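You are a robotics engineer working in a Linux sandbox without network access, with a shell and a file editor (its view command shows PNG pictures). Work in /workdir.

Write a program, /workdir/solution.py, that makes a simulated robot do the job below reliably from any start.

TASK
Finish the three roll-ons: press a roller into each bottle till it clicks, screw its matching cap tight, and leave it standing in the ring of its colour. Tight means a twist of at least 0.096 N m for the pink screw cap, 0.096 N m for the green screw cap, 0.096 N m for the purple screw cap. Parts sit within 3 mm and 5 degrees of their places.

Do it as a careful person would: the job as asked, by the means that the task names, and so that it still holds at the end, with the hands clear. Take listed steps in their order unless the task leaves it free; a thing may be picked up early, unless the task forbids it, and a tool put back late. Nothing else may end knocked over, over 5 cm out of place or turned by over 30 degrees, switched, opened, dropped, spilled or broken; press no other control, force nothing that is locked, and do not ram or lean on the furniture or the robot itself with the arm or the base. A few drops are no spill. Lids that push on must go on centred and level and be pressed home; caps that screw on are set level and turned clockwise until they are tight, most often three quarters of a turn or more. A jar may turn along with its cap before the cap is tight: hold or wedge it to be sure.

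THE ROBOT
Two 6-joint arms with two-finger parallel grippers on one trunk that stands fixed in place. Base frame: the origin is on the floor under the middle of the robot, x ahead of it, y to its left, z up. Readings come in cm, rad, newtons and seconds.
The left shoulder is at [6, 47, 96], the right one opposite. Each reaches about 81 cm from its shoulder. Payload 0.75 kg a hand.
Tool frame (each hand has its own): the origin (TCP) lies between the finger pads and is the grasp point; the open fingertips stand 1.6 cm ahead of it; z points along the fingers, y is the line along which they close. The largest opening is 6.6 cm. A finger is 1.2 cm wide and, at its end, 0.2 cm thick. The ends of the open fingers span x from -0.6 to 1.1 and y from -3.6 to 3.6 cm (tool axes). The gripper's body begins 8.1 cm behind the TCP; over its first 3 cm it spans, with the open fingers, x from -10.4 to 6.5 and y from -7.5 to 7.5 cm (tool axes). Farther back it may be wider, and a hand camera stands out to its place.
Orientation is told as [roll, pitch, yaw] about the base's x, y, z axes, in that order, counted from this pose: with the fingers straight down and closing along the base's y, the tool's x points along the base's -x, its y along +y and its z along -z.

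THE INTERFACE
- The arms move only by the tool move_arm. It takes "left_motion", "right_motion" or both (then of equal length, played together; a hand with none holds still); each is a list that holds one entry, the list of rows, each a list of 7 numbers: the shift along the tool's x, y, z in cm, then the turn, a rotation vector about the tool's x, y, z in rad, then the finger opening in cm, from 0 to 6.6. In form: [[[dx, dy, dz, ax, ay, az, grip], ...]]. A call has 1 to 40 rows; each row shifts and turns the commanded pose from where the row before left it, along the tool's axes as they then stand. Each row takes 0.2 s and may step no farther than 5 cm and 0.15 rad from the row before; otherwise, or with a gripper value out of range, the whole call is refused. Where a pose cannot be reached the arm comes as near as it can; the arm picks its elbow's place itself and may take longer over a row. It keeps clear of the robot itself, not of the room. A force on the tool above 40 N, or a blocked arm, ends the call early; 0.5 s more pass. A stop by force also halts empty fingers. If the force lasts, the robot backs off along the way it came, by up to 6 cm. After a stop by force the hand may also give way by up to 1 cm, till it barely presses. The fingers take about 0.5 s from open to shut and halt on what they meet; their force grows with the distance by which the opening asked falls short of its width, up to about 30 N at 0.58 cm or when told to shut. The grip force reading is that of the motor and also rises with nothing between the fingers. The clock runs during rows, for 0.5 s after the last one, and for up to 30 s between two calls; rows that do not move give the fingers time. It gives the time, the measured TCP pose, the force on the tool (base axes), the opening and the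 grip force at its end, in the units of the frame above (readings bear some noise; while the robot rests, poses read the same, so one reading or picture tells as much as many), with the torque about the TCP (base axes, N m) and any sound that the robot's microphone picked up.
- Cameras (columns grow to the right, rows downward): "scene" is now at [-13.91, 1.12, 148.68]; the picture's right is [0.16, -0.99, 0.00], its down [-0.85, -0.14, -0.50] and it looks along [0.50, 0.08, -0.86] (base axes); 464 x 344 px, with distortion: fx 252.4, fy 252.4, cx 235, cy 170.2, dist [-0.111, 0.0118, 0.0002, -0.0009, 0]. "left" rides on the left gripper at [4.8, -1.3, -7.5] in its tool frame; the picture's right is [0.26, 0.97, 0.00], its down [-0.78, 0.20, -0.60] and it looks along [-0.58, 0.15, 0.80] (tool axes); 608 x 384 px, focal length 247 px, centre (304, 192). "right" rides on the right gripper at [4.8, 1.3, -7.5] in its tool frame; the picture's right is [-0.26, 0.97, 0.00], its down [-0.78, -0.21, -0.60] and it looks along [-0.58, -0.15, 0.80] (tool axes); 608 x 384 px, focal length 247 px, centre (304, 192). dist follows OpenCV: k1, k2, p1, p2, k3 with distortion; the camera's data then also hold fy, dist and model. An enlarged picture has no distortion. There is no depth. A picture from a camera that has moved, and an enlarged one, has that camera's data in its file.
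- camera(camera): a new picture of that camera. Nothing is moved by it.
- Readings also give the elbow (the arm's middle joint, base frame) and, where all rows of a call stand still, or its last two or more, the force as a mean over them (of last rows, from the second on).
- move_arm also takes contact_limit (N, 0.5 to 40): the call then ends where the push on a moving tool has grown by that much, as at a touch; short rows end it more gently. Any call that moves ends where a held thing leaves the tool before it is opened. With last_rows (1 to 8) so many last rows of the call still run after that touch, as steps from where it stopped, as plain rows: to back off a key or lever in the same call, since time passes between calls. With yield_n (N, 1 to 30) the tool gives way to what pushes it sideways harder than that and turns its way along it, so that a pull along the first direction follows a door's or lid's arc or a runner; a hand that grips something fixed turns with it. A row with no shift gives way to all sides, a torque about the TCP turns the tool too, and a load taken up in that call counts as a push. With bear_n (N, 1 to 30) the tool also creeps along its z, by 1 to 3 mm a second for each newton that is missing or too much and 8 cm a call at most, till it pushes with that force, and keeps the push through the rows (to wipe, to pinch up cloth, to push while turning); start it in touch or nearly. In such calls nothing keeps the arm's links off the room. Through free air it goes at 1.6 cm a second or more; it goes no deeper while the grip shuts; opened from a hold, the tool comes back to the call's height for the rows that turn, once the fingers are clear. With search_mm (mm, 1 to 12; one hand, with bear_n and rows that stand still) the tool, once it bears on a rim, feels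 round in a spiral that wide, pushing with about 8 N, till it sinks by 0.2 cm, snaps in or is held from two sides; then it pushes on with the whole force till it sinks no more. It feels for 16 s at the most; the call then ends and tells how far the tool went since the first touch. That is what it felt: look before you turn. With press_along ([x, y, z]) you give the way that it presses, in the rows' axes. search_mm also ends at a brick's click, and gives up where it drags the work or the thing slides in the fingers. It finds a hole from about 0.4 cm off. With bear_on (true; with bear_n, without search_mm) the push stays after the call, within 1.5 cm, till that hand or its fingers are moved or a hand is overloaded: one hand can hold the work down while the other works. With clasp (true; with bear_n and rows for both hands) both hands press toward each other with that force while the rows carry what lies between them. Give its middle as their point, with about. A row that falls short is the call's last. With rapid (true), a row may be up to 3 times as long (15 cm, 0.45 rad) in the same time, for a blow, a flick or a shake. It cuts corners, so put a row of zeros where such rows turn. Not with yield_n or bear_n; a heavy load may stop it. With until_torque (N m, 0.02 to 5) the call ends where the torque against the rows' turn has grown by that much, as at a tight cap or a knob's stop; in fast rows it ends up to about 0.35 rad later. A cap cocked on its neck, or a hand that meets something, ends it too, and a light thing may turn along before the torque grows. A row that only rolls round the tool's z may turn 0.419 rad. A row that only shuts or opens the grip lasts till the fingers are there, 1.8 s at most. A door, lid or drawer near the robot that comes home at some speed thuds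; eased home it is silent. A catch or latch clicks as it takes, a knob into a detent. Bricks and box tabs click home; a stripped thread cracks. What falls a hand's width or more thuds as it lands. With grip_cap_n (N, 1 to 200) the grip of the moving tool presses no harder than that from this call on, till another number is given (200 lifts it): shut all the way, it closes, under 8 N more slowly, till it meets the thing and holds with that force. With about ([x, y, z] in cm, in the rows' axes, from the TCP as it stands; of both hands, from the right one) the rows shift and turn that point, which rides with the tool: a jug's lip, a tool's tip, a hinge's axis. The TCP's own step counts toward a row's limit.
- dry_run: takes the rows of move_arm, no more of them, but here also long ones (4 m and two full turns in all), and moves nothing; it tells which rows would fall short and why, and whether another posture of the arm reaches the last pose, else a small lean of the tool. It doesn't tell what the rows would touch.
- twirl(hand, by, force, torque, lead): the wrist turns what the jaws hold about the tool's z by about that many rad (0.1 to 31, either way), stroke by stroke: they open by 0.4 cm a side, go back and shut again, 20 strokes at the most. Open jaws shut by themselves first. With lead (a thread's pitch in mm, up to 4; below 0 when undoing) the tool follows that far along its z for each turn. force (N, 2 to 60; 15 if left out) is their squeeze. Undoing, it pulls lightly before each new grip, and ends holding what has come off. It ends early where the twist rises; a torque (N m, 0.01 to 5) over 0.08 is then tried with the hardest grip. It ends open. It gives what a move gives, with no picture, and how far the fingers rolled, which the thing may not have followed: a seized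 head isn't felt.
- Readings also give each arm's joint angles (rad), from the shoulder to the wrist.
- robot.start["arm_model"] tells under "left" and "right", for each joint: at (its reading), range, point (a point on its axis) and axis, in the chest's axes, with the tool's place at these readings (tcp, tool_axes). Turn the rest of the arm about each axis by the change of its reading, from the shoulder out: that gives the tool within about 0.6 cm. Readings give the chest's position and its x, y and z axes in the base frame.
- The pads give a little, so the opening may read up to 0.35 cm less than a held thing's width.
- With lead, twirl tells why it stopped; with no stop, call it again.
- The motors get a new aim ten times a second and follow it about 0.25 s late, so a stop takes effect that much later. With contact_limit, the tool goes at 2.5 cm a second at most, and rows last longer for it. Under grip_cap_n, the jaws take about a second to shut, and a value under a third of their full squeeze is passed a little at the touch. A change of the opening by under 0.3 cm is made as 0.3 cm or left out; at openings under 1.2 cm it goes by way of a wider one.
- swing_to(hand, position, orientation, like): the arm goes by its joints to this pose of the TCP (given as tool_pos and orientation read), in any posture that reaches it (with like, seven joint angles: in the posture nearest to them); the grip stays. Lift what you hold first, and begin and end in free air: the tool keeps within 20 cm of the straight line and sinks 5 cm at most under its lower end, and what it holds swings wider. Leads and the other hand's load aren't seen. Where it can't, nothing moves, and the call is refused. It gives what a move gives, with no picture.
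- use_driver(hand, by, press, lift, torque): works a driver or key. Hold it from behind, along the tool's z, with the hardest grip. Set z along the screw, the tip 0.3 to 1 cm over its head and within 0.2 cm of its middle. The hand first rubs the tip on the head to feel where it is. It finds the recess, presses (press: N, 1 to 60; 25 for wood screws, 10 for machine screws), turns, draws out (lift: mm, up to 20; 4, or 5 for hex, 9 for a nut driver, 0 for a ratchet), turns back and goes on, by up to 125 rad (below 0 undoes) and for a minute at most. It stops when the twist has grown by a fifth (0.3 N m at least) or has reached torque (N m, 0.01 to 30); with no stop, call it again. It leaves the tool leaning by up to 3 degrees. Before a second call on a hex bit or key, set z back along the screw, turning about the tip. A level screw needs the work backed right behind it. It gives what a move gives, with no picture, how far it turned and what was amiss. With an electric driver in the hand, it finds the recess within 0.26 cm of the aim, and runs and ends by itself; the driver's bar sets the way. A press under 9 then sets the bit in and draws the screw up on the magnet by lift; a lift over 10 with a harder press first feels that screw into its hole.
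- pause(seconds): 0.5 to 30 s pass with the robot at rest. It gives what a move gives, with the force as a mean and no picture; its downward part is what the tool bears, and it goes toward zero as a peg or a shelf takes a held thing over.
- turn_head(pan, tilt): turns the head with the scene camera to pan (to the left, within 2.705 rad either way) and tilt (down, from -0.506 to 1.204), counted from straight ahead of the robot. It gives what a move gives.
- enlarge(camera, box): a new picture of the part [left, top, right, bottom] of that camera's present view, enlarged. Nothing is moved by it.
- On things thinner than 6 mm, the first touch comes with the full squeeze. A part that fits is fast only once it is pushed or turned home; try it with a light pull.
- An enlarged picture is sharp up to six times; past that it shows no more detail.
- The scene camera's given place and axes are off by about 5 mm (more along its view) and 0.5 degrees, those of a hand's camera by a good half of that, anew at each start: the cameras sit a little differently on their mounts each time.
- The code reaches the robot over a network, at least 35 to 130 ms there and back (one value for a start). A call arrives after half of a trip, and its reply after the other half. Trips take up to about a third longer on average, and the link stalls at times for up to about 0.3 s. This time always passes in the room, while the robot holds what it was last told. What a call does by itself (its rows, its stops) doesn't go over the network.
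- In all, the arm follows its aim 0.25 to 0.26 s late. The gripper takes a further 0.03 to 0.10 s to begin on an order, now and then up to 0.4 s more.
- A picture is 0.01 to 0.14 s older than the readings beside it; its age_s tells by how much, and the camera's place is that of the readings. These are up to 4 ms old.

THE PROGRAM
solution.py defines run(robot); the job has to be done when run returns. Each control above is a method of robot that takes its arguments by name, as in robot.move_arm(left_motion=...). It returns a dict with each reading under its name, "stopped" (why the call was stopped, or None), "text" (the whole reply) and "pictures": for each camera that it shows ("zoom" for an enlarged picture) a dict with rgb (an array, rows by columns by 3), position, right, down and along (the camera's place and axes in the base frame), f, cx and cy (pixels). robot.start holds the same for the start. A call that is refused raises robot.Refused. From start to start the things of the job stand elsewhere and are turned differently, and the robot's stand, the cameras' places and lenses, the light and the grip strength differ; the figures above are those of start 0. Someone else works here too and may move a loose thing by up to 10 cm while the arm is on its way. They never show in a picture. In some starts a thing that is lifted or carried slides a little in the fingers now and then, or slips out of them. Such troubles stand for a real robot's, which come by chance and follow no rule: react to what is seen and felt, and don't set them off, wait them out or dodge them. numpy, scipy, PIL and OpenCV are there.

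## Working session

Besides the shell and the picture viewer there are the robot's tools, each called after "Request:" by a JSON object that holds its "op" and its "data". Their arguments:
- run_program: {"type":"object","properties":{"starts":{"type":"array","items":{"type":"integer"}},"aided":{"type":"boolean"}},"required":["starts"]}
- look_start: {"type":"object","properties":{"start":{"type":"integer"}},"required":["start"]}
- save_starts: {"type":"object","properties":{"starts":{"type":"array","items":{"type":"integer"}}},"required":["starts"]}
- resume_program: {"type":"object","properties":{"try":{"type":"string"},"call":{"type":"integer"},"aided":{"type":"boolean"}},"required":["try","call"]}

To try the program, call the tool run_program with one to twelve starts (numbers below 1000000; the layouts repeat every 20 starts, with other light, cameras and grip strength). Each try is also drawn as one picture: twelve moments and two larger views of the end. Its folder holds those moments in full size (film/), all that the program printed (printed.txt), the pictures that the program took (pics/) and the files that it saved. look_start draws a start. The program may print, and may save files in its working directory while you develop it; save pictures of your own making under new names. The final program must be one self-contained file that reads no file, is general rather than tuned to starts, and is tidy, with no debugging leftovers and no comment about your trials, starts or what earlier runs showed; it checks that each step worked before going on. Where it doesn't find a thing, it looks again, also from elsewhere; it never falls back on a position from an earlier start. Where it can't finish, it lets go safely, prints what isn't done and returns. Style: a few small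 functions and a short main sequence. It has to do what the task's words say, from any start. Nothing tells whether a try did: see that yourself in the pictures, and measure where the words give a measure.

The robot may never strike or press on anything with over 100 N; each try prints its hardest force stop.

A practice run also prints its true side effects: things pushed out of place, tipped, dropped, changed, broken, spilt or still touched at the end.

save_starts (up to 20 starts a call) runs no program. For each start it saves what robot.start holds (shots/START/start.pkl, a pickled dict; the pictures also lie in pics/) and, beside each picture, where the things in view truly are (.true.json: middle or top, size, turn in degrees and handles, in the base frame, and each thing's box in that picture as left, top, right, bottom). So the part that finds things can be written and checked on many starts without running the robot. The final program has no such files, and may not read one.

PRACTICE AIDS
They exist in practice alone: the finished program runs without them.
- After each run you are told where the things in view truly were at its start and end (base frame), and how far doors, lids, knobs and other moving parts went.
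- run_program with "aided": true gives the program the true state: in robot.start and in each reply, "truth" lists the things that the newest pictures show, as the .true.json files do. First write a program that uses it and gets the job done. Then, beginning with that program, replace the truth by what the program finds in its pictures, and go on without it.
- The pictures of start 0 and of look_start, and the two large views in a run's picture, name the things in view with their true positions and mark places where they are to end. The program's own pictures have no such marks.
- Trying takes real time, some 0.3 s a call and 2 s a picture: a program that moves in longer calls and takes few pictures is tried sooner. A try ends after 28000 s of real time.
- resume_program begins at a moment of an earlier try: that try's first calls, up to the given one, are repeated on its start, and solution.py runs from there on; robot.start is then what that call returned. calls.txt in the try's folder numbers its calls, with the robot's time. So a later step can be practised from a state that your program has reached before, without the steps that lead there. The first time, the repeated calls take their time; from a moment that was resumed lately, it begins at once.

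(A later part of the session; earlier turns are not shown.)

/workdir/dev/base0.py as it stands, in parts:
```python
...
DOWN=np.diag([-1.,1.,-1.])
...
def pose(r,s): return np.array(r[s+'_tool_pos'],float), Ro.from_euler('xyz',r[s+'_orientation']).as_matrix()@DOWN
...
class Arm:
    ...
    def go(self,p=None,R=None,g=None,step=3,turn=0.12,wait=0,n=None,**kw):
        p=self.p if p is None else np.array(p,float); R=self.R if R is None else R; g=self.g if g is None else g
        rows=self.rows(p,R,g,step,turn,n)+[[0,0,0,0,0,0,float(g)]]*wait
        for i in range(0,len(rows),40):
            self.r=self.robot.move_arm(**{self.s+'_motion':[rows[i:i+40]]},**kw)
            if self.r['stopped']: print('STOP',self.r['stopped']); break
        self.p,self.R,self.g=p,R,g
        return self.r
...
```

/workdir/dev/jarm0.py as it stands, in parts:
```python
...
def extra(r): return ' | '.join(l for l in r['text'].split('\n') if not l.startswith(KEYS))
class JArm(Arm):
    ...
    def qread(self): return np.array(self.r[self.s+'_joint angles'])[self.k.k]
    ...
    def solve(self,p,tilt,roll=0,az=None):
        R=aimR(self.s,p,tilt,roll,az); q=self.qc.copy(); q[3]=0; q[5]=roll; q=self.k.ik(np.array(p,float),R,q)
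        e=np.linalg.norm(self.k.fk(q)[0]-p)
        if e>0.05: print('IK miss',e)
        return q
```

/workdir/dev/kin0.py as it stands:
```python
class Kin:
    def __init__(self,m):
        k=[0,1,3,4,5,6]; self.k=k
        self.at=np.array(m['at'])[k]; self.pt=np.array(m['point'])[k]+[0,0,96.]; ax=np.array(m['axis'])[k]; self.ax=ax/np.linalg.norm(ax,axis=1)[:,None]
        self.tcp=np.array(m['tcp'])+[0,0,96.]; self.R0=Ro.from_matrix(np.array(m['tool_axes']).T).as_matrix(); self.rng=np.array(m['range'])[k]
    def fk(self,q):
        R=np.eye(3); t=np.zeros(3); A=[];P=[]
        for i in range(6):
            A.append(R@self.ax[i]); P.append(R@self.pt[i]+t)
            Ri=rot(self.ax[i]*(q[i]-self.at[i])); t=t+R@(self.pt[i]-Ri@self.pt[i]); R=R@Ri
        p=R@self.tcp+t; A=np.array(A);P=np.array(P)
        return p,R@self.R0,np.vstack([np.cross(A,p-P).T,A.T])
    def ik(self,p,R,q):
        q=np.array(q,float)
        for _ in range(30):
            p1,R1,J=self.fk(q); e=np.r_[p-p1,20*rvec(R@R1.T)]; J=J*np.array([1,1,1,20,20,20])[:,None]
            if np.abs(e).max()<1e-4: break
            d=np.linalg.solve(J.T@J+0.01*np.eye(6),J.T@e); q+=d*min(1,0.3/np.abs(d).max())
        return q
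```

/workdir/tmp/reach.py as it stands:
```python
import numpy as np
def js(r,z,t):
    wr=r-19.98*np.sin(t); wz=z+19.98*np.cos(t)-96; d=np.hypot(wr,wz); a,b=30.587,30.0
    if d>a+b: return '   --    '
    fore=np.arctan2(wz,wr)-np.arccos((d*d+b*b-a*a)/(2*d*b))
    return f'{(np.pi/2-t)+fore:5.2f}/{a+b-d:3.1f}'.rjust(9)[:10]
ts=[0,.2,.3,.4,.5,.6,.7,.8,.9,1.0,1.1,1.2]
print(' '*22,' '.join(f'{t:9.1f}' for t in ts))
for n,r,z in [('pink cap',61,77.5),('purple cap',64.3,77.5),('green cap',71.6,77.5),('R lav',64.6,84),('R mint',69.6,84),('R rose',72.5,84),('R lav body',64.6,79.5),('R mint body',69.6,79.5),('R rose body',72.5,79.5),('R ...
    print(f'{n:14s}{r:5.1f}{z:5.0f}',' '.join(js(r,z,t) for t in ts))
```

```bash
cd /workdir
cat > dev/e4.py <<'E'
def run(robot):
    L=JArm(robot,'left'); Rr=JArm(robot,'right'); T={}; pics=[]
    def note(r):
        for t in r.get('truth',[]): T[(t['name'],tuple(t['centre']))]=t
    def swing(A,p,tilt,g=None):
        q=A.solve(np.array(p,float),tilt); p,R,_=A.k.fk(q)
        A.r=robot.swing_to(hand=A.s,position=list(p),orientation=list(Ro.from_matrix(R@DOWN).as_euler('xyz')),like=list(np.insert(q,2,0)))
        A.p,A.R,A.qc=p,R,q
        if extra(A.r): print(extra(A.r))
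    def shot(tag,cam,box=None):
        r=robot.camera(camera=cam) if box is None else robot.enlarge(camera=cam,box=box)
        note(r); p=list(r['pictures'].values())[0]; A=L if cam=='left' else Rr
        pics.append((tag,cam,p,pose(A.r,A.s),A.r[A.s+'_opening'],A.qread()))
    note(robot.start)
    swing(L,[28,42,103],0); swing(Rr,[28,-48,103],0)
    r=robot.turn_head(pan=-0.1,tilt=0.83)
    shot('scene','scene'); shot('survey','scene',[132,95,332,245])
    g=lambda n:np.array(sorted(t['centre'] for t in T.values() if n in t['name'])[0])
    b=g('lavender'); swing(L,[b[0],b[1],95],0.15); swing(L,[b[0],b[1],88],0.15); shot('bottle','left'); shot('bottle','left',[150,10,450,200])
    b=g('roller'); swing(L,[b[0],b[1],92],0.15); swing(L,[b[0],b[1],82],0.15); shot('roller','left'); shot('roller','left',[150,10,450,200])
    swing(L,[b[0],b[1],95],0.15); swing(L,[28,42,103],0)
    b=g('green'); swing(Rr,[b[0]-4,b[1]-2,92],0.75); swing(Rr,[b[0]-3,b[1]-1,82],0.75); shot('cap','right'); shot('cap','right',[150,10,450,200])
    swing(Rr,[b[0]-4,b[1]-2,92],0.75)
    b=g('stand'); swing(Rr,[b[0],b[1],92],0.55); swing(Rr,[b[0],b[1],85],0.55); shot('ring','right'); shot('ring','right',[150,0,450,190])
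    b=g('lavender'); swing(Rr,[b[0],b[1],94],0.55); swing(Rr,[b[0]-1,b[1]-1.5,87],0.55); shot('bottleR','right'); shot('bottleR','right',[140,0,460,200])
    Rr.go(g=2.8,wait=3); shot('fing','right'); Rr.go(g=0.0,wait=3); shot('fing','right')
    pickle.dump((list(T.values()),pics),open('pics.pkl','wb'))
E
cat dev/base0.py dev/kin0.py dev/jarm0.py dev/e4.py > solution.py
```

```text
(no output)
```

Request:
{"op": "run_program", "data": {"starts": [1,3,6,9,12,14,15,17], "aided": true}}

```text
start 1: the program ran to its end; ended at 25 s after 32 calls; force stops 0; side effects: none; picture: runs/006_start1/film.png
truly, at the start (base frame, cm): counter stand middle [56.5, -5.1, 76.2], turned -45.0 degrees; rose bottle middle [39.4, 15.4, 78.7], turned -45.0 degrees; mint bottle middle [47.6, 7.3, 78.7], turned -45.0 degrees; lavender bottle middle [38.9, 6.7, 78.7], turned -45.0 degrees; roller middle [29.6, 3.3, 76.4], turned -45.0 degrees; pink screw cap middle [65.1, -28.4, 76.6], turned -45.0 degrees; green screw cap middle [74.2, -22.7, 76.6], turned -45.0 degrees; roller middle [37.4, -4.4, 76.4], turned -45.0 degrees; purple screw cap middle [64.7, -19.5, 76.6], turned -45.0 degrees; roll-on leaflet middle [64.7, 22.4, 87.3], turned -45.0 degrees; roll-on kit board middle [54.0, -7.5, 74.9], turned -45.0 degrees
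truly, at the end (base frame, cm): counter stand middle [56.5, -5.1, 76.2], turned -45.0 degrees; rose bottle middle [39.4, 15.4, 78.7], turned -45.0 degrees; mint bottle middle [47.6, 7.3, 78.7], turned -45.0 degrees; lavender bottle middle [38.9, 6.7, 78.7], turned -45.0 degrees; roller middle [29.6, 3.3, 76.4], turned -45.0 degrees; pink screw cap middle [65.1, -28.4, 76.6], turned -45.0 degrees; roller middle [33.5, -0.6, 76.4], turned -45.0 degrees; green screw cap middle [74.2, -22.7, 76.6], turned -45.0 degrees; roller middle [37.4, -4.4, 76.4], turned -45.0 degrees; purple screw cap middle [64.7, -19.5, 76.6], turned -45.0 degrees; roll-on kit board middle [54.0, -7.5, 74.9], turned -45.0 degrees; roll-on leaflet middle [64.7, 22.4, 87.3], turned -45.0 degrees

start 3: the program ran to its end; ended at 26 s after 32 calls; force stops 0; side effects: none; picture: runs/006_start3/film.png
truly, at the start (base frame, cm): counter stand middle [57.3, -4.5, 76.2], turned -48.0 degrees; rose bottle middle [41.5, 17.0, 78.7], turned -48.0 degrees; mint bottle middle [49.1, 8.4, 78.7], turned -48.0 degrees; lavender bottle middle [40.4, 8.4, 78.7], turned -48.0 degrees; roller middle [30.9, 5.5, 76.4], turned -48.0 degrees; pink screw cap middle [64.4, -28.2, 76.6], turned -48.0 degrees; roller middle [34.6, 1.4, 76.4], turned -48.0 degrees; green screw cap middle [73.9, -23.1, 76.6], turned -48.0 degrees; purple screw cap middle [64.6, -19.4, 76.6], turned -48.0 degrees
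truly, at the end (base frame, cm): counter stand middle [57.3, -4.5, 76.2], turned -48.0 degrees; rose bottle middle [41.5, 17.0, 78.7], turned -48.0 degrees; mint bottle middle [49.1, 8.4, 78.7], turned -48.0 degrees; lavender bottle middle [40.4, 8.4, 78.7], turned -48.0 degrees; roller middle [30.9, 5.5, 76.4], turned -48.0 degrees; pink screw cap middle [64.4, -28.2, 76.6], turned -48.0 degrees; roller middle [34.6, 1.4, 76.4], turned -48.0 degrees; green screw cap middle [73.9, -23.1, 76.6], turned -48.0 degrees; roller middle [38.2, -2.7, 76.4], turned -48.0 degrees; purple screw cap middle [64.6, -19.4, 76.6], turned -48.0 degrees; roll-on kit board middle [54.7, -6.8, 74.9], turned -48.0 degrees; roll-on leaflet middle [71.2, 21.2, 87.3], turned -50.0 degrees

start 6: the program ran to its end; ended at 26 s after 32 calls; force stops 0; side effects: none; picture: runs/006_start6/film.png
truly, at the start (base frame, cm): counter stand middle [56.9, -4.8, 76.2], turned -46.0 degrees; rose bottle middle [40.3, 16.0, 78.7], turned -46.0 degrees; mint bottle middle [48.2, 7.8, 78.7], turned -46.0 degrees; lavender bottle middle [39.5, 7.4, 78.7], turned -46.0 degrees; roller middle [30.1, 4.2, 76.4], turned -46.0 degrees; pink screw cap middle [64.9, -28.2, 76.6], turned -46.0 degrees; roller middle [34.0, 0.2, 76.4], turned -46.0 degrees; green screw cap middle [74.2, -22.7, 76.6], turned -46.0 degrees; roller middle [37.8, -3.7, 76.4], turned -46.0 degrees; purple screw cap middle [64.7, -19.4, 76.6], turned -46.0 degrees
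truly, at the end (base frame, cm): counter stand middle [56.9, -4.8, 76.2], turned -46.0 degrees; rose bottle middle [40.3, 16.0, 78.7], turned -46.0 degrees; mint bottle middle [48.2, 7.8, 78.7], turned -46.0 degrees; lavender bottle middle [39.5, 7.4, 78.7], turned -46.0 degrees; roller middle [30.1, 4.2, 76.4], turned -46.0 degrees; pink screw cap middle [64.9, -28.2, 76.6], turned -46.0 degrees; roller middle [34.0, 0.2, 76.4], turned -46.0 degrees; green screw cap middle [74.2, -22.7, 76.6], turned -46.0 degrees; roller middle [37.8, -3.7, 76.4], turned -46.0 degrees; purple screw cap middle [64.7, -19.4, 76.6], turned -46.0 degrees; roll-on kit board middle [54.4, -7.2, 74.9], turned -46.0 degrees; roll-on leaflet middle [73.9, 18.2, 87.3], turned -52.0 degrees

start 9: the program ran to its end; ended at 25 s after 32 calls; force stops 0; side effects: none; picture: runs/006_start9/film.png
truly, at the start (base frame, cm): counter stand middle [55.8, -5.1, 76.2], turned -46.0 degrees; rose bottle middle [39.2, 15.7, 78.7], turned -46.0 degrees; mint bottle middle [47.2, 7.4, 78.7], turned -46.0 degrees; lavender bottle middle [38.5, 7.1, 78.7], turned -46.0 degrees; roller middle [29.1, 3.8, 76.4], turned -46.0 degrees; pink screw cap middle [64.0, -28.5, 76.6], turned -46.0 degrees; roller middle [32.9, -0.1, 76.4], turned -46.0 degrees; green screw cap middle [73.3, -23.0, 76.6], turned -46.0 degrees; roller middle [36.8, -4.1, 76.4], turned -46.0 degrees; purple screw cap middle [63.8, -19.7, 76.6], turned -46.0 degrees; roll-on kit board middle [53.3, -7.5, 74.9], turned -46.0 degrees
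truly, at the end (base frame, cm): counter stand middle [55.8, -5.1, 76.2], turned -46.0 degrees; rose bottle middle [39.2, 15.7, 78.7], turned -46.0 degrees; mint bottle middle [47.2, 7.4, 78.7], turned -46.0 degrees; lavender bottle middle [38.5, 7.1, 78.7], turned -46.0 degrees; roller middle [29.1, 3.8, 76.4], turned -46.0 degrees; pink screw cap middle [64.0, -28.5, 76.6], turned -46.0 degrees; roller middle [32.9, -0.1, 76.4], turned -46.0 degrees; green screw cap middle [73.3, -23.0, 76.6], turned -46.0 degrees; roller middle [36.8, -4.1, 76.4], turned -46.0 degrees; purple screw cap middle [63.8, -19.7, 76.6], turned -46.0 degrees; roll-on kit board middle [53.3, -7.5, 74.9], turned -46.0 degrees; roll-on leaflet middle [73.4, 22.9, 87.3], turned -45.0 degrees

start 12: the program ran to its end; ended at 25 s after 32 calls; force stops 0; side effects: none; picture: runs/006_start12/film.png
truly, at the start (base frame, cm): counter stand middle [56.0, -3.4, 76.2], turned -45.0 degrees; rose bottle middle [39.0, 17.1, 78.7], turned -45.0 degrees; mint bottle middle [47.2, 9.0, 78.7], turned -45.0 degrees; lavender bottle middle [38.5, 8.5, 78.7], turned -45.0 degrees; roller middle [29.1, 5.1, 76.4], turned -45.0 degrees; pink screw cap middle [64.5, -26.7, 76.6], turned -45.0 degrees; roller middle [33.0, 1.2, 76.4], turned -45.0 degrees; green screw cap middle [73.7, -21.1, 76.6], turned -45.0 degrees; roller middle [36.9, -2.7, 76.4], turned -45.0 degrees; purple screw cap middle [64.1, -17.9, 76.6], turned -45.0 degrees; roll-on kit board middle [53.5, -5.9, 74.9], turned -45.0 degrees; roll-on leaflet middle [71.2, 23.5, 87.3], turned -40.0 degrees
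truly, at the end (base frame, cm): counter stand middle [56.0, -3.4, 76.2], turned -45.0 degrees; rose bottle middle [39.0, 17.1, 78.7], turned -45.0 degrees; mint bottle middle [47.2, 9.0, 78.7], turned -45.0 degrees; lavender bottle middle [38.5, 8.5, 78.7], turned -45.0 degrees; roller middle [29.1, 5.1, 76.4], turned -45.0 degrees; pink screw cap middle [64.5, -26.7, 76.6], turned -45.0 degrees; roller middle [33.0, 1.2, 76.4], turned -45.0 degrees; green screw cap middle [73.7, -21.1, 76.6], turned -45.0 degrees; roller middle [36.9, -2.7, 76.4], turned -45.0 degrees; purple screw cap middle [64.1, -17.9, 76.6], turned -45.0 degrees; roll-on kit board middle [53.5, -5.9, 74.9], turned -45.0 degrees; roll-on leaflet middle [71.2, 23.5, 87.3], turned -40.0 degrees

start 14: the program ran to its end; ended at 25 s after 32 calls; force stops 0; side effects: none; picture: runs/006_start14/film.png
truly, at the start (base frame, cm): counter stand middle [56.4, -5.1, 76.2], turned -44.0 degrees; rose bottle middle [39.1, 15.1, 78.7], turned -44.0 degrees; mint bottle middle [47.4, 7.1, 78.7], turned -44.0 degrees; lavender bottle middle [38.7, 6.5, 78.7], turned -44.0 degrees; roller middle [29.4, 3.0, 76.4], turned -44.0 degrees; pink screw cap middle [65.2, -28.3, 76.6], turned -44.0 degrees; roller middle [33.4, -0.9, 76.4], turned -44.0 degrees; green screw cap middle [74.3, -22.5, 76.6], turned -44.0 degrees; roller middle [37.3, -4.7, 76.4], turned -44.0 degrees; purple screw cap middle [64.7, -19.5, 76.6], turned -44.0 degrees; roll-on kit board middle [54.0, -7.6, 74.9], turned -44.0 degrees
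truly, at the end (base frame, cm): counter stand middle [56.4, -5.1, 76.2], turned -44.0 degrees; rose bottle middle [39.1, 15.1, 78.7], turned -44.0 degrees; mint bottle middle [47.4, 7.1, 78.7], turned -44.0 degrees; lavender bottle middle [38.7, 6.5, 78.7], turned -44.0 degrees; roller middle [29.4, 3.0, 76.4], turned -44.0 degrees; pink screw cap middle [65.2, -28.3, 76.6], turned -44.0 degrees; roller middle [33.4, -0.9, 76.4], turned -44.0 degrees; green screw cap middle [74.3, -22.5, 76.6], turned -44.0 degrees; roller middle [37.3, -4.7, 76.4], turned -44.0 degrees; purple screw cap middle [64.7, -19.5, 76.6], turned -44.0 degrees; roll-on kit board middle [54.0, -7.6, 74.9], turned -44.0 degrees; roll-on leaflet middle [82.0, 13.6, 87.3], turned -42.0 degrees

start 15: the program ran to its end; ended at 25 s after 32 calls; force stops 0; side effects: none; picture: runs/006_start15/film.png
truly, at the start (base frame, cm): counter stand middle [56.3, -4.7, 76.2], turned -48.0 degrees; rose bottle middle [40.3, 16.6, 78.7], turned -48.0 degrees; mint bottle middle [48.1, 8.1, 78.7], turned -48.0 degrees; lavender bottle middle [39.4, 8.0, 78.7], turned -48.0 degrees; roller middle [29.9, 5.0, 76.4], turned -48.0 degrees; pink screw cap middle [63.8, -28.4, 76.6], turned -48.0 degrees; roller middle [33.6, 0.9, 76.4], turned -48.0 degrees; green screw cap middle [73.2, -23.2, 76.6], turned -48.0 degrees; roller middle [37.3, -3.1, 76.4], turned -48.0 degrees; purple screw cap middle [63.8, -19.5, 76.6], turned -48.0 degrees; roll-on kit board middle [53.8, -7.1, 74.9], turned -48.0 degrees
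truly, at the end (base frame, cm): counter stand middle [56.3, -4.7, 76.2], turned -48.0 degrees; rose bottle middle [40.3, 16.6, 78.7], turned -48.0 degrees; mint bottle middle [48.1, 8.1, 78.7], turned -48.0 degrees; lavender bottle middle [39.4, 8.0, 78.7], turned -48.0 degrees; roller middle [29.9, 5.0, 76.4], turned -48.0 degrees; pink screw cap middle [63.8, -28.4, 76.6], turned -48.0 degrees; roller middle [33.6, 0.9, 76.4], turned -48.0 degrees; green screw cap middle [73.2, -23.2, 76.6], turned -48.0 degrees; roller middle [37.3, -3.1, 76.4], turned -48.0 degrees; purple screw cap middle [63.8, -19.5, 76.6], turned -48.0 degrees; roll-on kit board middle [53.8, -7.1, 74.9], turned -48.0 degrees; roll-on leaflet middle [80.2, 17.2, 87.3], turned -55.0 degrees

start 17: the program ran to its end; ended at 27 s after 32 calls; force stops 0; side effects: none; picture: runs/006_start17/film.png
truly, at the start (base frame, cm): counter stand middle [56.7, -4.0, 76.2], turned -45.0 degrees; rose bottle middle [39.8, 16.6, 78.7], turned -45.0 degrees; mint bottle middle [47.9, 8.4, 78.7], turned -45.0 degrees; lavender bottle middle [39.2, 8.0, 78.7], turned -45.0 degrees; roller middle [29.8, 4.6, 76.4], turned -45.0 degrees; pink screw cap middle [65.1, -27.3, 76.6], turned -45.0 degrees; roller middle [33.7, 0.7, 76.4], turned -45.0 degrees; green screw cap middle [74.3, -21.7, 76.6], turned -45.0 degrees; roller middle [37.6, -3.2, 76.4], turned -45.0 degrees; purple screw cap middle [64.8, -18.5, 76.6], turned -45.0 degrees; roll-on kit board middle [54.2, -6.4, 74.9], turned -45.0 degrees; roll-on leaflet middle [73.9, 22.4, 87.3], turned -42.0 degrees
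truly, at the end (base frame, cm): counter stand middle [56.7, -4.0, 76.2], turned -45.0 degrees; rose bottle middle [39.8, 16.6, 78.7], turned -45.0 degrees; mint bottle middle [47.9, 8.4, 78.7], turned -45.0 degrees; lavender bottle middle [39.2, 8.0, 78.7], turned -45.0 degrees; roller middle [29.8, 4.6, 76.4], turned -45.0 degrees; pink screw cap middle [65.1, -27.3, 76.6], turned -45.0 degrees; roller middle [33.7, 0.7, 76.4], turned -45.0 degrees; green screw cap middle [70.9, -26.6, 76.6], turned -46.0 degrees; roller middle [37.6, -3.2, 76.4], turned -45.0 degrees; purple screw cap middle [64.8, -18.5, 76.6], turned -45.0 degrees; roll-on kit board middle [54.2, -6.4, 74.9], turned -45.0 degrees; roll-on leaflet middle [73.9, 22.4, 87.3], turned -42.0 degrees
```

```bash
ls /workdir/runs
```

```text
002_start0
003_start0
004_start0
005_start0
006_start1
006_start12
006_start14
006_start15
006_start17
006_start3
006_start6
006_start9
```

```bash
cd /workdir; cat > tmp/v.py <<'E'
import pickle,cv2,numpy as np,sys
rows=[]
for s in [1,3,12,15,17]:
    T,pics=pickle.load(open(f'runs/006_start{s}/pics.pkl','rb'))
    rows.append(np.hstack([cv2.resize(pics[i][2]['rgb'],(304,200),interpolation=cv2.INTER_AREA) for i in [1,3,5,7,9,11]]))
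T,pics=pickle.load(open(f'runs/006_start9/pics.pkl','rb'))
rows.append(np.hstack([cv2.resize(pics[i][2]['rgb'],(304,200),interpolation=cv2.INTER_AREA) for i in [2,4,6,8,12,13]]))
cv2.imwrite('tmp/a.png',np.vstack(rows)[:,:,::-1])
E
python3 tmp/v.py
```

```text
(no output)
```

View /workdir/tmp/a.png

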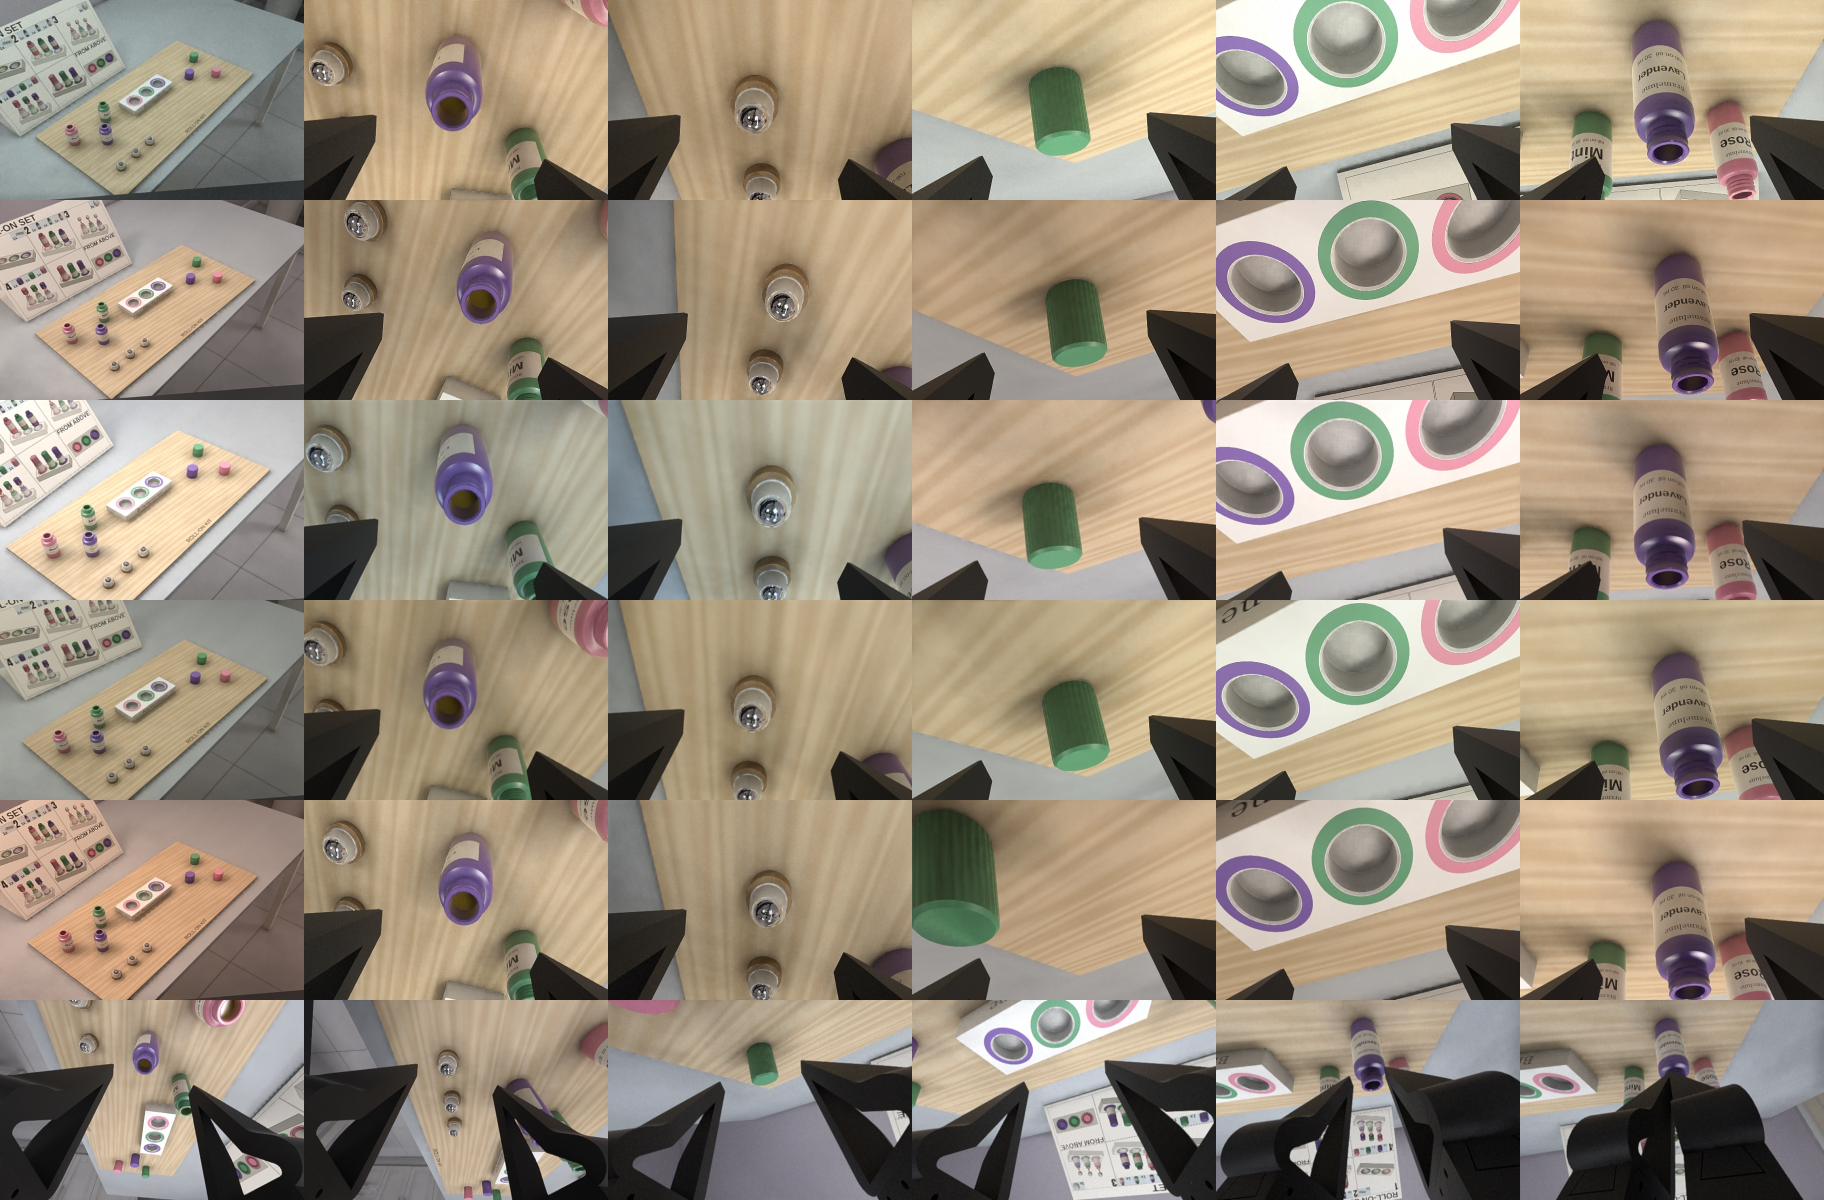

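```bash
cd /workdir; cat > tmp/v.py <<'E'
import pickle,cv2,numpy as np,sys
def chroma(rgb):
    l=np.log(cv2.GaussianBlur(rgb.astype(np.float32),(0,0),1)+8); return np.dstack([l[...,0]-l[...,1],l[...,2]-l[...,1]])
def wood(rgb):
    c=chroma(rgb)[rgb.max(2)>70]; 
    c=c[(c[:,0]-c[:,1]>0.13)&(c[:,1]<-0.08)]
    h,xe,ye=np.histogram2d(c[:,0],c[:,1],bins=60,range=[[-.3,.6],[-.8,.1]]); h=cv2.GaussianBlur(h,(0,0),1.5); i,j=np.unravel_index(h.argmax(),h.shape)
    return np.array([xe[i],ye[j]])+.0075
out=[]
for idx in [[1],[2,3,4,5],[6,7],[8,9],[10,11]]:
  H=np.zeros((300,300))
  for s in [1,3,6,9,12,14,15,17]:
    T,pics=pickle.load(open(f'runs/006_start{s}/pics.pkl','rb'))
    print(idx,s,[np.round(wood(pics[i][2]['rgb']),2).tolist() for i in idx]) if idx[0] in(1,2,10) else 0
    for i in idx:
        rgb=pics[i][2]['rgb']; c=(chroma(rgb)-wood(rgb))[rgb.max(2)>50]
        H+=np.histogram2d(c[:,1],c[:,0],bins=300,range=[[-1.2,1.8],[-1.5,1.5]])[0]
  im=cv2.cvtColor((255-np.clip(np.log1p(H)*40,0,255)).astype(np.uint8),cv2.COLOR_GRAY2BGR)
  for k in range(0,300,50): cv2.line(im,(k,0),(k,299),(255,180,180)); cv2.line(im,(0,k+20),(299,k+20),(255,180,180))
  cv2.circle(im,(150,120),3,(0,0,255)); out.append(im)
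cv2.imwrite('tmp/a.png',np.hstack(out))
E
python3 tmp/v.py
```

```text
[1] 1 [[0.05, -0.19]]
[1] 3 [[0.16, -0.21]]
[1] 6 [[0.13, -0.24]]
[1] 9 [[0.1, -0.15]]
[1] 12 [[0.11, -0.18]]
[1] 14 [[0.08, -0.18]]
[1] 15 [[0.11, -0.22]]
[1] 17 [[0.25, -0.25]]
[2, 3, 4, 5] 1 [[0.14, -0.24], [0.14, -0.22], [0.14, -0.24], [0.14, -0.24]]
[2, 3, 4, 5] 3 [[0.13, -0.21], [0.13, -0.21], [0.13, -0.21], [0.13, -0.21]]
[2, 3, 4, 5] 6 [[0.14, -0.22], [0.14, -0.22], [0.14, -0.24], [0.14, -0.24]]
[2, 3, 4, 5] 9 [[0.11, -0.15], [0.11, -0.15], [0.11, -0.15], [0.11, -0.15]]
[2, 3, 4, 5] 12 [[0.02, -0.13], [0.02, -0.13], [0.02, -0.13], [0.02, -0.13]]
[2, 3, 4, 5] 14 [[0.1, -0.21], [0.1, -0.21], [0.1, -0.21], [0.1, -0.21]]
[2, 3, 4, 5] 15 [[0.11, -0.22], [0.11, -0.22], [0.11, -0.22], [0.11, -0.22]]
[2, 3, 4, 5] 17 [[0.11, -0.21], [0.11, -0.19], [0.11, -0.19], [0.11, -0.19]]
[10, 11] 1 [[0.1, -0.21], [0.1, -0.21]]
[10, 11] 3 [[0.16, -0.21], [0.16, -0.21]]
[10, 11] 6 [[0.11, -0.22], [0.13, -0.22]]
[10, 11] 9 [[0.1, -0.15], [0.1, -0.13]]
[10, 11] 12 [[0.14, -0.18], [0.14, -0.18]]
[10, 11] 14 [[0.07, -0.16], [0.07, -0.16]]
[10, 11] 15 [[0.1, -0.21], [0.1, -0.21]]
[10, 11] 17 [[0.14, -0.19], [0.14, -0.19]]
```

View /workdir/tmp/a.png

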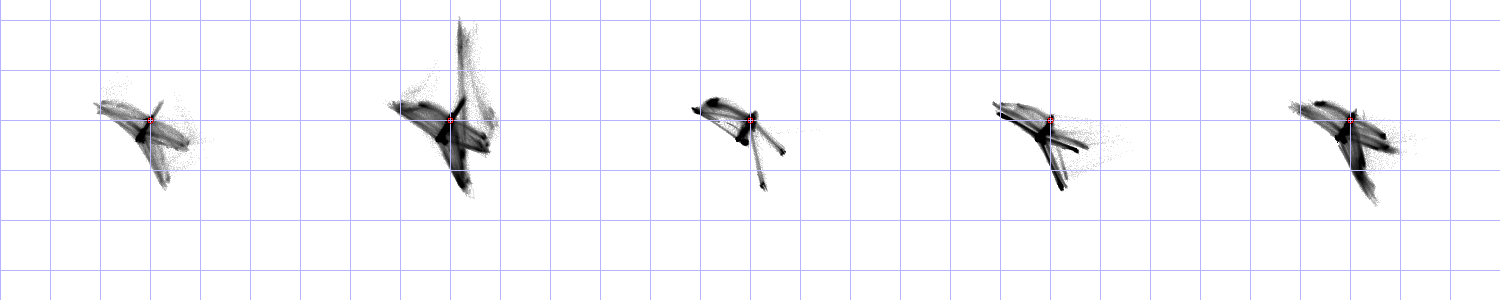

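```bash
cd /workdir; cat > dev/head.py <<'E'
import cv2
import numpy as np
from scipy.ndimage import gaussian_filter1d, map_coordinates
from scipy.spatial.transform import Rotation

UP = np.array([0.0, 0.0, 1.0])
DOWN = np.diag([-1.0, 1.0, -1.0])
HUES = {"purple": 58, "green": -132, "pink": 7}
WOOD = np.array([0.09, -0.19])


def unit(v):
    return v / np.maximum(np.linalg.norm(v, axis=-1, keepdims=True), 1e-9)


def turn(vector):
    return Rotation.from_rotvec(vector).as_matrix()


def turn_of(matrix):
    return Rotation.from_matrix(matrix).as_rotvec()


def between(a, b):
    """The shortest rotation vector that takes direction a to direction b."""
    return unit(np.cross(a, b)) * np.arctan2(np.linalg.norm(np.cross(a, b)), a @ b)
E
cat > dev/vision.py <<'E'


class Shape:
    """A round body: its profile (radius, height, painted) from foot to top, and circles that show on it."""

    def __init__(self, profile, marks=(), flat=False):
        self.r, self.z, self.paint = np.array(profile, float).T
        self.z = self.z + 1e-5 * np.arange(len(self.z))
        self.marks, self.flat = marks, flat
        self.height, self.radius = self.z[-1], self.r.max()

    def hit(self, points, directions, both_ways=False, margin=-0.015):
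        """Which rays, given in the body's own axes, pass through it."""
        steps = np.geomspace(0.05, 16, 90)
        steps = np.r_[steps, -steps] if both_ways else steps
        p = points[:, None] + directions[:, None] * steps[:, None]
        reach = np.interp(p[..., 2], self.z, self.r + margin, left=-1, right=-1)
        return (np.hypot(p[..., 0], p[..., 1]) < reach).any(1)

    def edges(self, eye, gap):
        """Rows of (point, tangent, outward, painted outline) as seen from eye = (x, 0, z)."""
        normals = unit(np.c_[np.diff(self.z), -np.diff(self.r)])
        rows = []

        def add(r, z, phi, along, normal, paint):
            r, z, phi = np.broadcast_arrays(r, z, phi)
            c, s, one = np.cos(phi), np.sin(phi), np.ones(len(phi))
            tangent = np.c_[-s, c, 0 * s] if along is None else np.c_[along[0] * c, along[0] * s, along[1] * one]
            rows.append(np.c_[r * c, r * s, z, tangent, normal[0] * c, normal[0] * s, normal[1] * one, paint * one])

        def circle(r):
            return np.linspace(-np.pi, np.pi, max(12, int(2 * np.pi * r / gap)), endpoint=False)

        for i, (nr, nz) in enumerate(normals):
            r, z, length = self.r[i], self.z[i], np.hypot(self.r[i + 1] - self.r[i], self.z[i + 1] - self.z[i])
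            cosine = (r - nz / nr * (eye[2] - z)) / eye[0]
            if abs(cosine) < 1 and length > gap / 2:
                t = np.arange(gap / 2, length, gap)
                for side in (1, -1):
                    add(r - nz * t, z + nr * t, side * np.arccos(cosine), (-nz, nr), (nr, nz), self.paint[i])
            if i and r > 0:
                phi = circle(r)
                facing = [n[0] * (eye[0] * np.cos(phi) - r) + n[1] * (eye[2] - z) > 0 for n in normals[i - 1:i + 1]]
                add(r, z, phi[facing[0] != facing[1]], None, normals[i - 1] + normals[i], self.paint[i - 1:i + 1].max())
        for r, z, side in self.marks:
            add(r, z, circle(r), None, (side or 1, 0), abs(side) * 2)
        rows = np.vstack(rows)
        rows = rows[~self.hit(rows[:, :3], unit(eye - rows[:, :3]))]
        behind = self.hit(rows[:, :3], unit(eye - rows[:, :3]), True)
        rows[:, 9] = (rows[:, 9] == 2) | ((rows[:, 9] == 1) & ~behind)
        return rows


class Thing:
    """A shape of some colour with its foot at a place and its axis in a direction."""

    def __init__(self, shape, colour, foot, axis=UP):
        self.shape, self.colour, self.foot, self.axis = shape, colour, np.array(foot, float), unit(np.array(axis, float))
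        self.match = 0.0

    def at(self, height):
        return self.foot + height * self.axis

    def moved(self, rotation, shift):
        return Thing(self.shape, self.colour, rotation @ self.foot + shift, rotation @ self.axis)

    def axes(self, eye):
        y = unit(np.cross(self.axis, eye - self.foot + [1e-6, 2e-6, 0]))
        return np.array([np.cross(y, self.axis), y, self.axis])

    def hides(self, points, eye):
        axes = self.axes(eye)
        return self.shape.hit((points - self.foot) @ axes.T, unit(eye - points) @ axes.T, margin=0.08)


def chroma(rgb):
    light = np.log(cv2.GaussianBlur(rgb, (0, 0), 0.8) + 8)
    return light[..., [0, 2]] - light[..., [1]]


def colour_cast(rgb):
    """The tint of a camera, from the yellowest large surface in its picture: the wooden board."""
    tints = chroma(rgb.astype(np.float32))[rgb.max(2) > 70]
    yellow = tints @ unit(WOOD)
    counts, levels = np.histogram(yellow, 100, (-0.2, 0.8))
    share = gaussian_filter1d(counts / len(yellow), 2)
    peaks = [i for i in range(1, 99) if share[i - 1] <= share[i] > max(share[i + 1], 0.003)]
    return np.median(tints[abs(yellow - levels[peaks[-1]]) < 0.05], 0) - WOOD


class View:
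    """A picture without distortion, and its camera."""

    def __init__(self, picture, cast, shift=0.0):
        self.rgb = picture["rgb"].astype(np.float32)
        self.axes = Rotation.from_matrix([picture[k] for k in ("right", "down", "along")]).as_matrix()
        self.eye = np.array(picture["position"]) + shift
        self.f, self.centre = picture["f"], np.array([picture["cx"], picture["cy"]]) - 0.5
        self.tint = chroma(self.rgb) - cast
        self.free = np.ones(self.rgb.shape[:2], np.uint8)

    def project(self, points):
        p = (points - self.eye) @ self.axes.T
        return p[..., :2] / np.maximum(p[..., 2:], 0.5) * self.f + self.centre

    def ray(self, pixel):
        return np.append((pixel - self.centre) / self.f, 1) @ self.axes

    def depth(self, point):
        return (point - self.eye) @ self.axes[2]

    def paint(self, colour):
        """How much each pixel looks like that colour, from 0 to 1."""
        a, b = self.tint[..., 0], self.tint[..., 1]
        if colour == "white":
            return np.clip(1.6 - np.hypot(a, b) / 0.11, 0, 1)
        c, s = np.cos(np.radians(HUES[colour])), np.sin(np.radians(HUES[colour]))
        return np.clip((a * c + b * s - 1.3 * abs(b * c - a * s) - 0.06) / 0.12, 0, 1)

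    def sample(self, image, pixels):
        return map_coordinates(image, np.moveaxis(pixels, -1, 0)[::-1], order=1, mode="constant")

    def outline(self, thing, others=(), gap=4.0):
        """A thing's visible edges: points, their pixels, the outward direction there, and which border its paint."""
        axes = thing.axes(self.eye)
        size = max(self.depth(thing.at(thing.shape.height / 2)), 3) / self.f
        rows = thing.shape.edges(axes @ (self.eye - thing.foot), np.clip(gap * size, 0.03, 0.3))
        for other in others:
            rows = rows[~other.hides(rows[:, :3] @ axes + thing.foot, self.eye)]
        points = rows[:, :3] @ axes + thing.foot
        pixels = self.project(points)
        tangent, outward = (self.project(points + 0.01 * rows[:, k:k + 3] @ axes) - pixels for k in (3, 6))
        normals = unit(tangent)[:, ::-1] * [1, -1]
        normals *= np.where((normals * outward).sum(1) < 0, -1, 1)[:, None]
        return points, pixels, normals, rows[:, 9] > 0

    def scores(self, thing):
        """How well a thing's outline fits its colour for each shift in the picture, and the pixel that is not shifted."""
        _, pixels, normals, painted = self.outline(thing, gap=2)
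        pixels, normals = pixels[painted], normals[painted]
        size = thing.shape.radius * self.f / self.depth(thing.at(thing.shape.height / 2))
        shrink = min(1.0, 14 / size)
        band = 0.2 if thing.shape.flat else 0.3
        middle = self.project(thing.at(thing.shape.height / 2))
        reach = int(abs(pixels - middle).max() * shrink) + 7
        mask = np.zeros((2 * reach + 1, 2 * reach + 1), np.float32)
        for offset in (-band, -band / 2, band / 2, band):
            spots = np.rint((pixels - middle + normals * offset * size / (1 + thing.shape.flat)) * shrink).astype(int) + reach
            np.add.at(mask, (spots[:, 1], spots[:, 0]), -np.sign(offset) / (2 * len(pixels)))
        paint = cv2.resize(self.paint(thing.colour) * self.free, None, fx=shrink, fy=shrink, interpolation=cv2.INTER_AREA)
        score = cv2.filter2D(paint, -1, mask, borderType=cv2.BORDER_CONSTANT)
        return cv2.resize(score, self.free.shape[::-1], interpolation=cv2.INTER_CUBIC), middle

    def search(self, thing, within):
        """Slides a thing to where its colour shows best, within so many cm."""
        best, middle = None, thing.at(thing.shape.height / 2)
        depth = self.depth(middle)
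        rows, columns = np.indices(self.free.shape)
        for deeper in np.linspace(-1, 1, 5) * min(0.7 * within, 0.25 * depth):
            trial = thing.moved(np.eye(3), (middle - self.eye) * deeper / depth)
            score, (u, v) = self.scores(trial)
            score = score - 0.15 * (np.hypot(columns - u, rows - v) * depth / self.f / within) ** 4
            pixel = np.array(np.unravel_index(score.argmax(), score.shape))[::-1]
            if best is None or score.max() > best.match:
                best = thing.moved(np.eye(3), self.eye + self.ray(pixel) * (depth + deeper) - middle)
                best.match = score.max()
        return best

    def nearest_edges(self, pixels, normals, reach, paint=None):
        """How far out along each normal the best edge lies, and how strong it is."""
        steps = np.arange(-np.ceil(reach) - 4, np.ceil(reach) + 5)
        sideways = normals[:, None, None, ::-1] * [1, -1] * np.array([-1.5, 0, 1.5])[:, None]
        spots = pixels[:, None, None] + normals[:, None, None] * steps[:, None, None] + sideways
        layers = np.moveaxis(self.rgb, 2, 0) if paint is None else [paint]
        slopes = np.array([gaussian_filter1d(self.sample(layer, spots).mean(2), 1.0, order=1) for layer in layers])
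        strength = np.linalg.norm(slopes, axis=0) / 4 if paint is None else np.maximum(-slopes[0], 0) / 0.06
        crest = (strength >= np.roll(strength, 1, 1)) & (strength >= np.roll(strength, -1, 1)) & (abs(steps) <= reach + 0.5)
        merit = crest * np.sqrt(strength) * np.exp(-0.5 * (steps / reach) ** 2)
        n, k = np.arange(len(pixels)), np.clip(merit.argmax(1), 1, len(steps) - 2)
        before, peak, after = (strength[n, k + d] for d in (-1, 0, 1))
        found = steps[k] + np.clip(0.5 * (before - after) / np.minimum(before - 2 * peak + after, -1e-6), -0.5, 0.5)
        clear = self.sample(self.free, pixels + normals * found[:, None]) * self.sample(self.free, pixels) > 0
        return found, np.clip(peak - 0.3, 0, 1) * (merit[n, k] > 0) * clear, clear

    def refine(self, thing, lean, others=(), roam=1.0, rough=True):
        """Fits place and axis to the edges; lean (rad) and roam (cm) tell how far off they may be."""
        first, height = thing, thing.shape.height / 2
        size = thing.shape.radius * self.f / self.depth(thing.at(height))
        coarse = [(size * k, self.paint(thing.colour)) for k in (0.25, 0.18, 0.12, 0.08) if rough]
        for reach, paint in coarse + [(max(size * k, 1.5), None) for k in (0.07, 0.05, 0.04, 0.03, 0.03)]:
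            points, pixels, normals, painted = self.outline(thing, others)
            if paint is not None:
                points, pixels, normals = points[painted], pixels[painted], normals[painted]
            if len(points) < 8:
                thing.match = 0.0
                return thing
            found, weight, clear = self.nearest_edges(pixels, normals, max(reach, 1.5), paint)
            middle, across = thing.at(height), thing.axes(self.eye)[:2]
            ways = [*np.eye(3), *(np.cross(a, points - middle) for a in across)]
            slope = np.array([((self.project(points + 1e-3 * w) - pixels) * normals).sum(1) / 1e-3 for w in ways]).T
            hold = np.array([roam] * 3 + [lean] * 2) ** -2.0 * (4 if paint is None else 0.02 * size ** 2)
            back = np.r_[first.at(height) - middle, across @ between(thing.axis, first.axis)]
            step = np.zeros(5)
            for spread in np.geomspace(reach, max(reach / 4, 0.6), 6):
                w = weight / (1 + ((found - slope @ step) / spread) ** 2) ** 2
                step = np.linalg.solve(slope.T * w @ slope + np.diag(hold), slope.T * w @ found + hold * back)
            axis = turn(step[3:] @ across) @ thing.axis
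            thing = Thing(thing.shape, thing.colour, middle + step[:3] - height * axis, axis)
        close = abs(found - slope @ step) < max(1.0, 0.015 * size)
        thing.match = (close * (weight > 0.2)).sum() / max(clear.sum(), 0.4 * len(clear))
        thing.doubt = np.sqrt(np.diag(np.linalg.inv(slope.T * w @ slope + np.diag(hold)))) * 2
        return thing
E
cat > dev/shapes.py <<'E'


BOTTLE_BODY = [(0, 0, 1), (1.5, 0, 1), (1.6, 0.1, 1), (1.6, 2.2, 0), (1.6, 5.0, 1), (1.6, 5.9, 1), (1.4, 6.25, 1), (1.02, 6.35, 1)]
BOTTLE = Shape(BOTTLE_BODY + [(1.02, 7.6, 1), (1.08, 7.62, 1), (1.0, 7.7, 1), (0, 7.7, 1)], [(0.8, 7.62, 0), (1.6, 2.2, 0), (1.6, 5.0, 0)])
CAP = Shape([(0, 0, 1), (1.45, 0, 1), (1.45, 3.38, 1), (1.33, 3.5, 1), (0, 3.5, 1)], [(1.45, 3.38, 0)])
E
cat > dev/dbg.py <<'E'
import pickle,json,glob,sys,os
np.set_printoptions(precision=2,suppress=True,linewidth=200)
def loadpic(f):
    p=json.load(open(f[:-4]+'.json')); p['rgb']=cv2.imread(f)[:,:,::-1].copy(); return p
def draw(v,things,z=2,others=(),pad=25,size=None,text=''):
    us=np.vstack([v.outline(t)[1] for t in things]); H,W=v.free.shape
    lo=np.clip(us.min(0)-pad,0,[W-10,H-10]).astype(int); hi=np.maximum(np.clip(us.max(0)+pad,0,[W,H]).astype(int),lo+10)
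    if size: z=min(size[0]/(hi-lo)[0],size[1]/(hi-lo)[1])
    im=cv2.resize(v.rgb[lo[1]:hi[1],lo[0]:hi[0],::-1].astype(np.uint8),None,fx=z,fy=z,interpolation=cv2.INTER_CUBIC)
    for t in things:
        P,u,n,pa=v.outline(t,[o for o in list(things)+list(others) if o is not t]); fr=v.sample(v.free,u)>0
        for a,b,c in zip((u-lo+.5)*z-.5,pa,fr): cv2.circle(im,tuple((a*16).astype(int)),14,(255,0,0) if not c else (0,255,255) if b else (0,0,255),-1,cv2.LINE_AA,4)
    if size:
        c=np.zeros((size[1],size[0],3),np.uint8); c[:min(size[1],im.shape[0]),:min(size[0],im.shape[1])]=im[:size[1],:size[0]]; im=c
    for i,l in enumerate(text.split('\n')): cv2.putText(im,l,(2,12+13*i),0,.42,(255,255,255),1)
    return im
def tile(ims,cols,out='tmp/a.png'):
    ims=list(ims)
    while len(ims)%cols: ims.append(np.zeros_like(ims[0]))
    cv2.imwrite(out,np.vstack([np.hstack(ims[i:i+cols]) for i in range(0,len(ims),cols)]))
E
cat > tmp/t1.py <<'E'
for f in 'head vision shapes dbg'.split(): exec(open(f'dev/{f}.py').read())
cast=colour_cast(loadpic('runs/005_start0/pics/084_right.png')['rgb']); print(cast)
ims=[]
for f,sh,c,p in [('005_start0/pics/092',BOTTLE,'green',[48.2,8.3]),('005_start0/pics/085',BOTTLE,'purple',[39.5,8.2]),('004_start0/pics/191',BOTTLE,'pink',[40.4,16.8]),('005_start0/pics/099',CAP,'purple',[64,-19.2])]:
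    v=View(loadpic(f'runs/{f}_zoom.png'),cast); t=v.search(Thing(sh,c,p+[74.9]),3); print(t.foot,t.match)
    t=v.refine(t,0.1); print('  ',t.foot,t.axis,t.match,t.doubt); ims.append(draw(v,[t],size=(460,760)))
tile(ims,4)
E
python3 tmp/t1.py
```

```text
[ 0. -0.]
[48.23  8.26 74.56] 0.9261795070302821
   [48.01  8.03 74.59] [0.02 0.01 1.  ] 0.7389937106918238 [0.03 0.04 0.01 0.   0.01]
[40.17  9.01 74.93] 0.4756493645696117
   [39.25  7.7  74.64] [0.03 0.03 1.  ] 0.5871886120996441 [0.03 0.04 0.01 0.   0.01]
[39.81 15.92 74.79] 0.920310271424095
   [39.99 16.3  74.62] [0.01 0.02 1.  ] 0.6507462686567164 [0.02 0.05 0.03 0.   0.01]
[ 64.01 -19.25  74.62] 1.0160922410132043
   [ 63.81 -19.24  74.63] [0.02 0.   1.  ] 0.8369565217391305 [0.02 0.01 0.01 0.   0.01]
```

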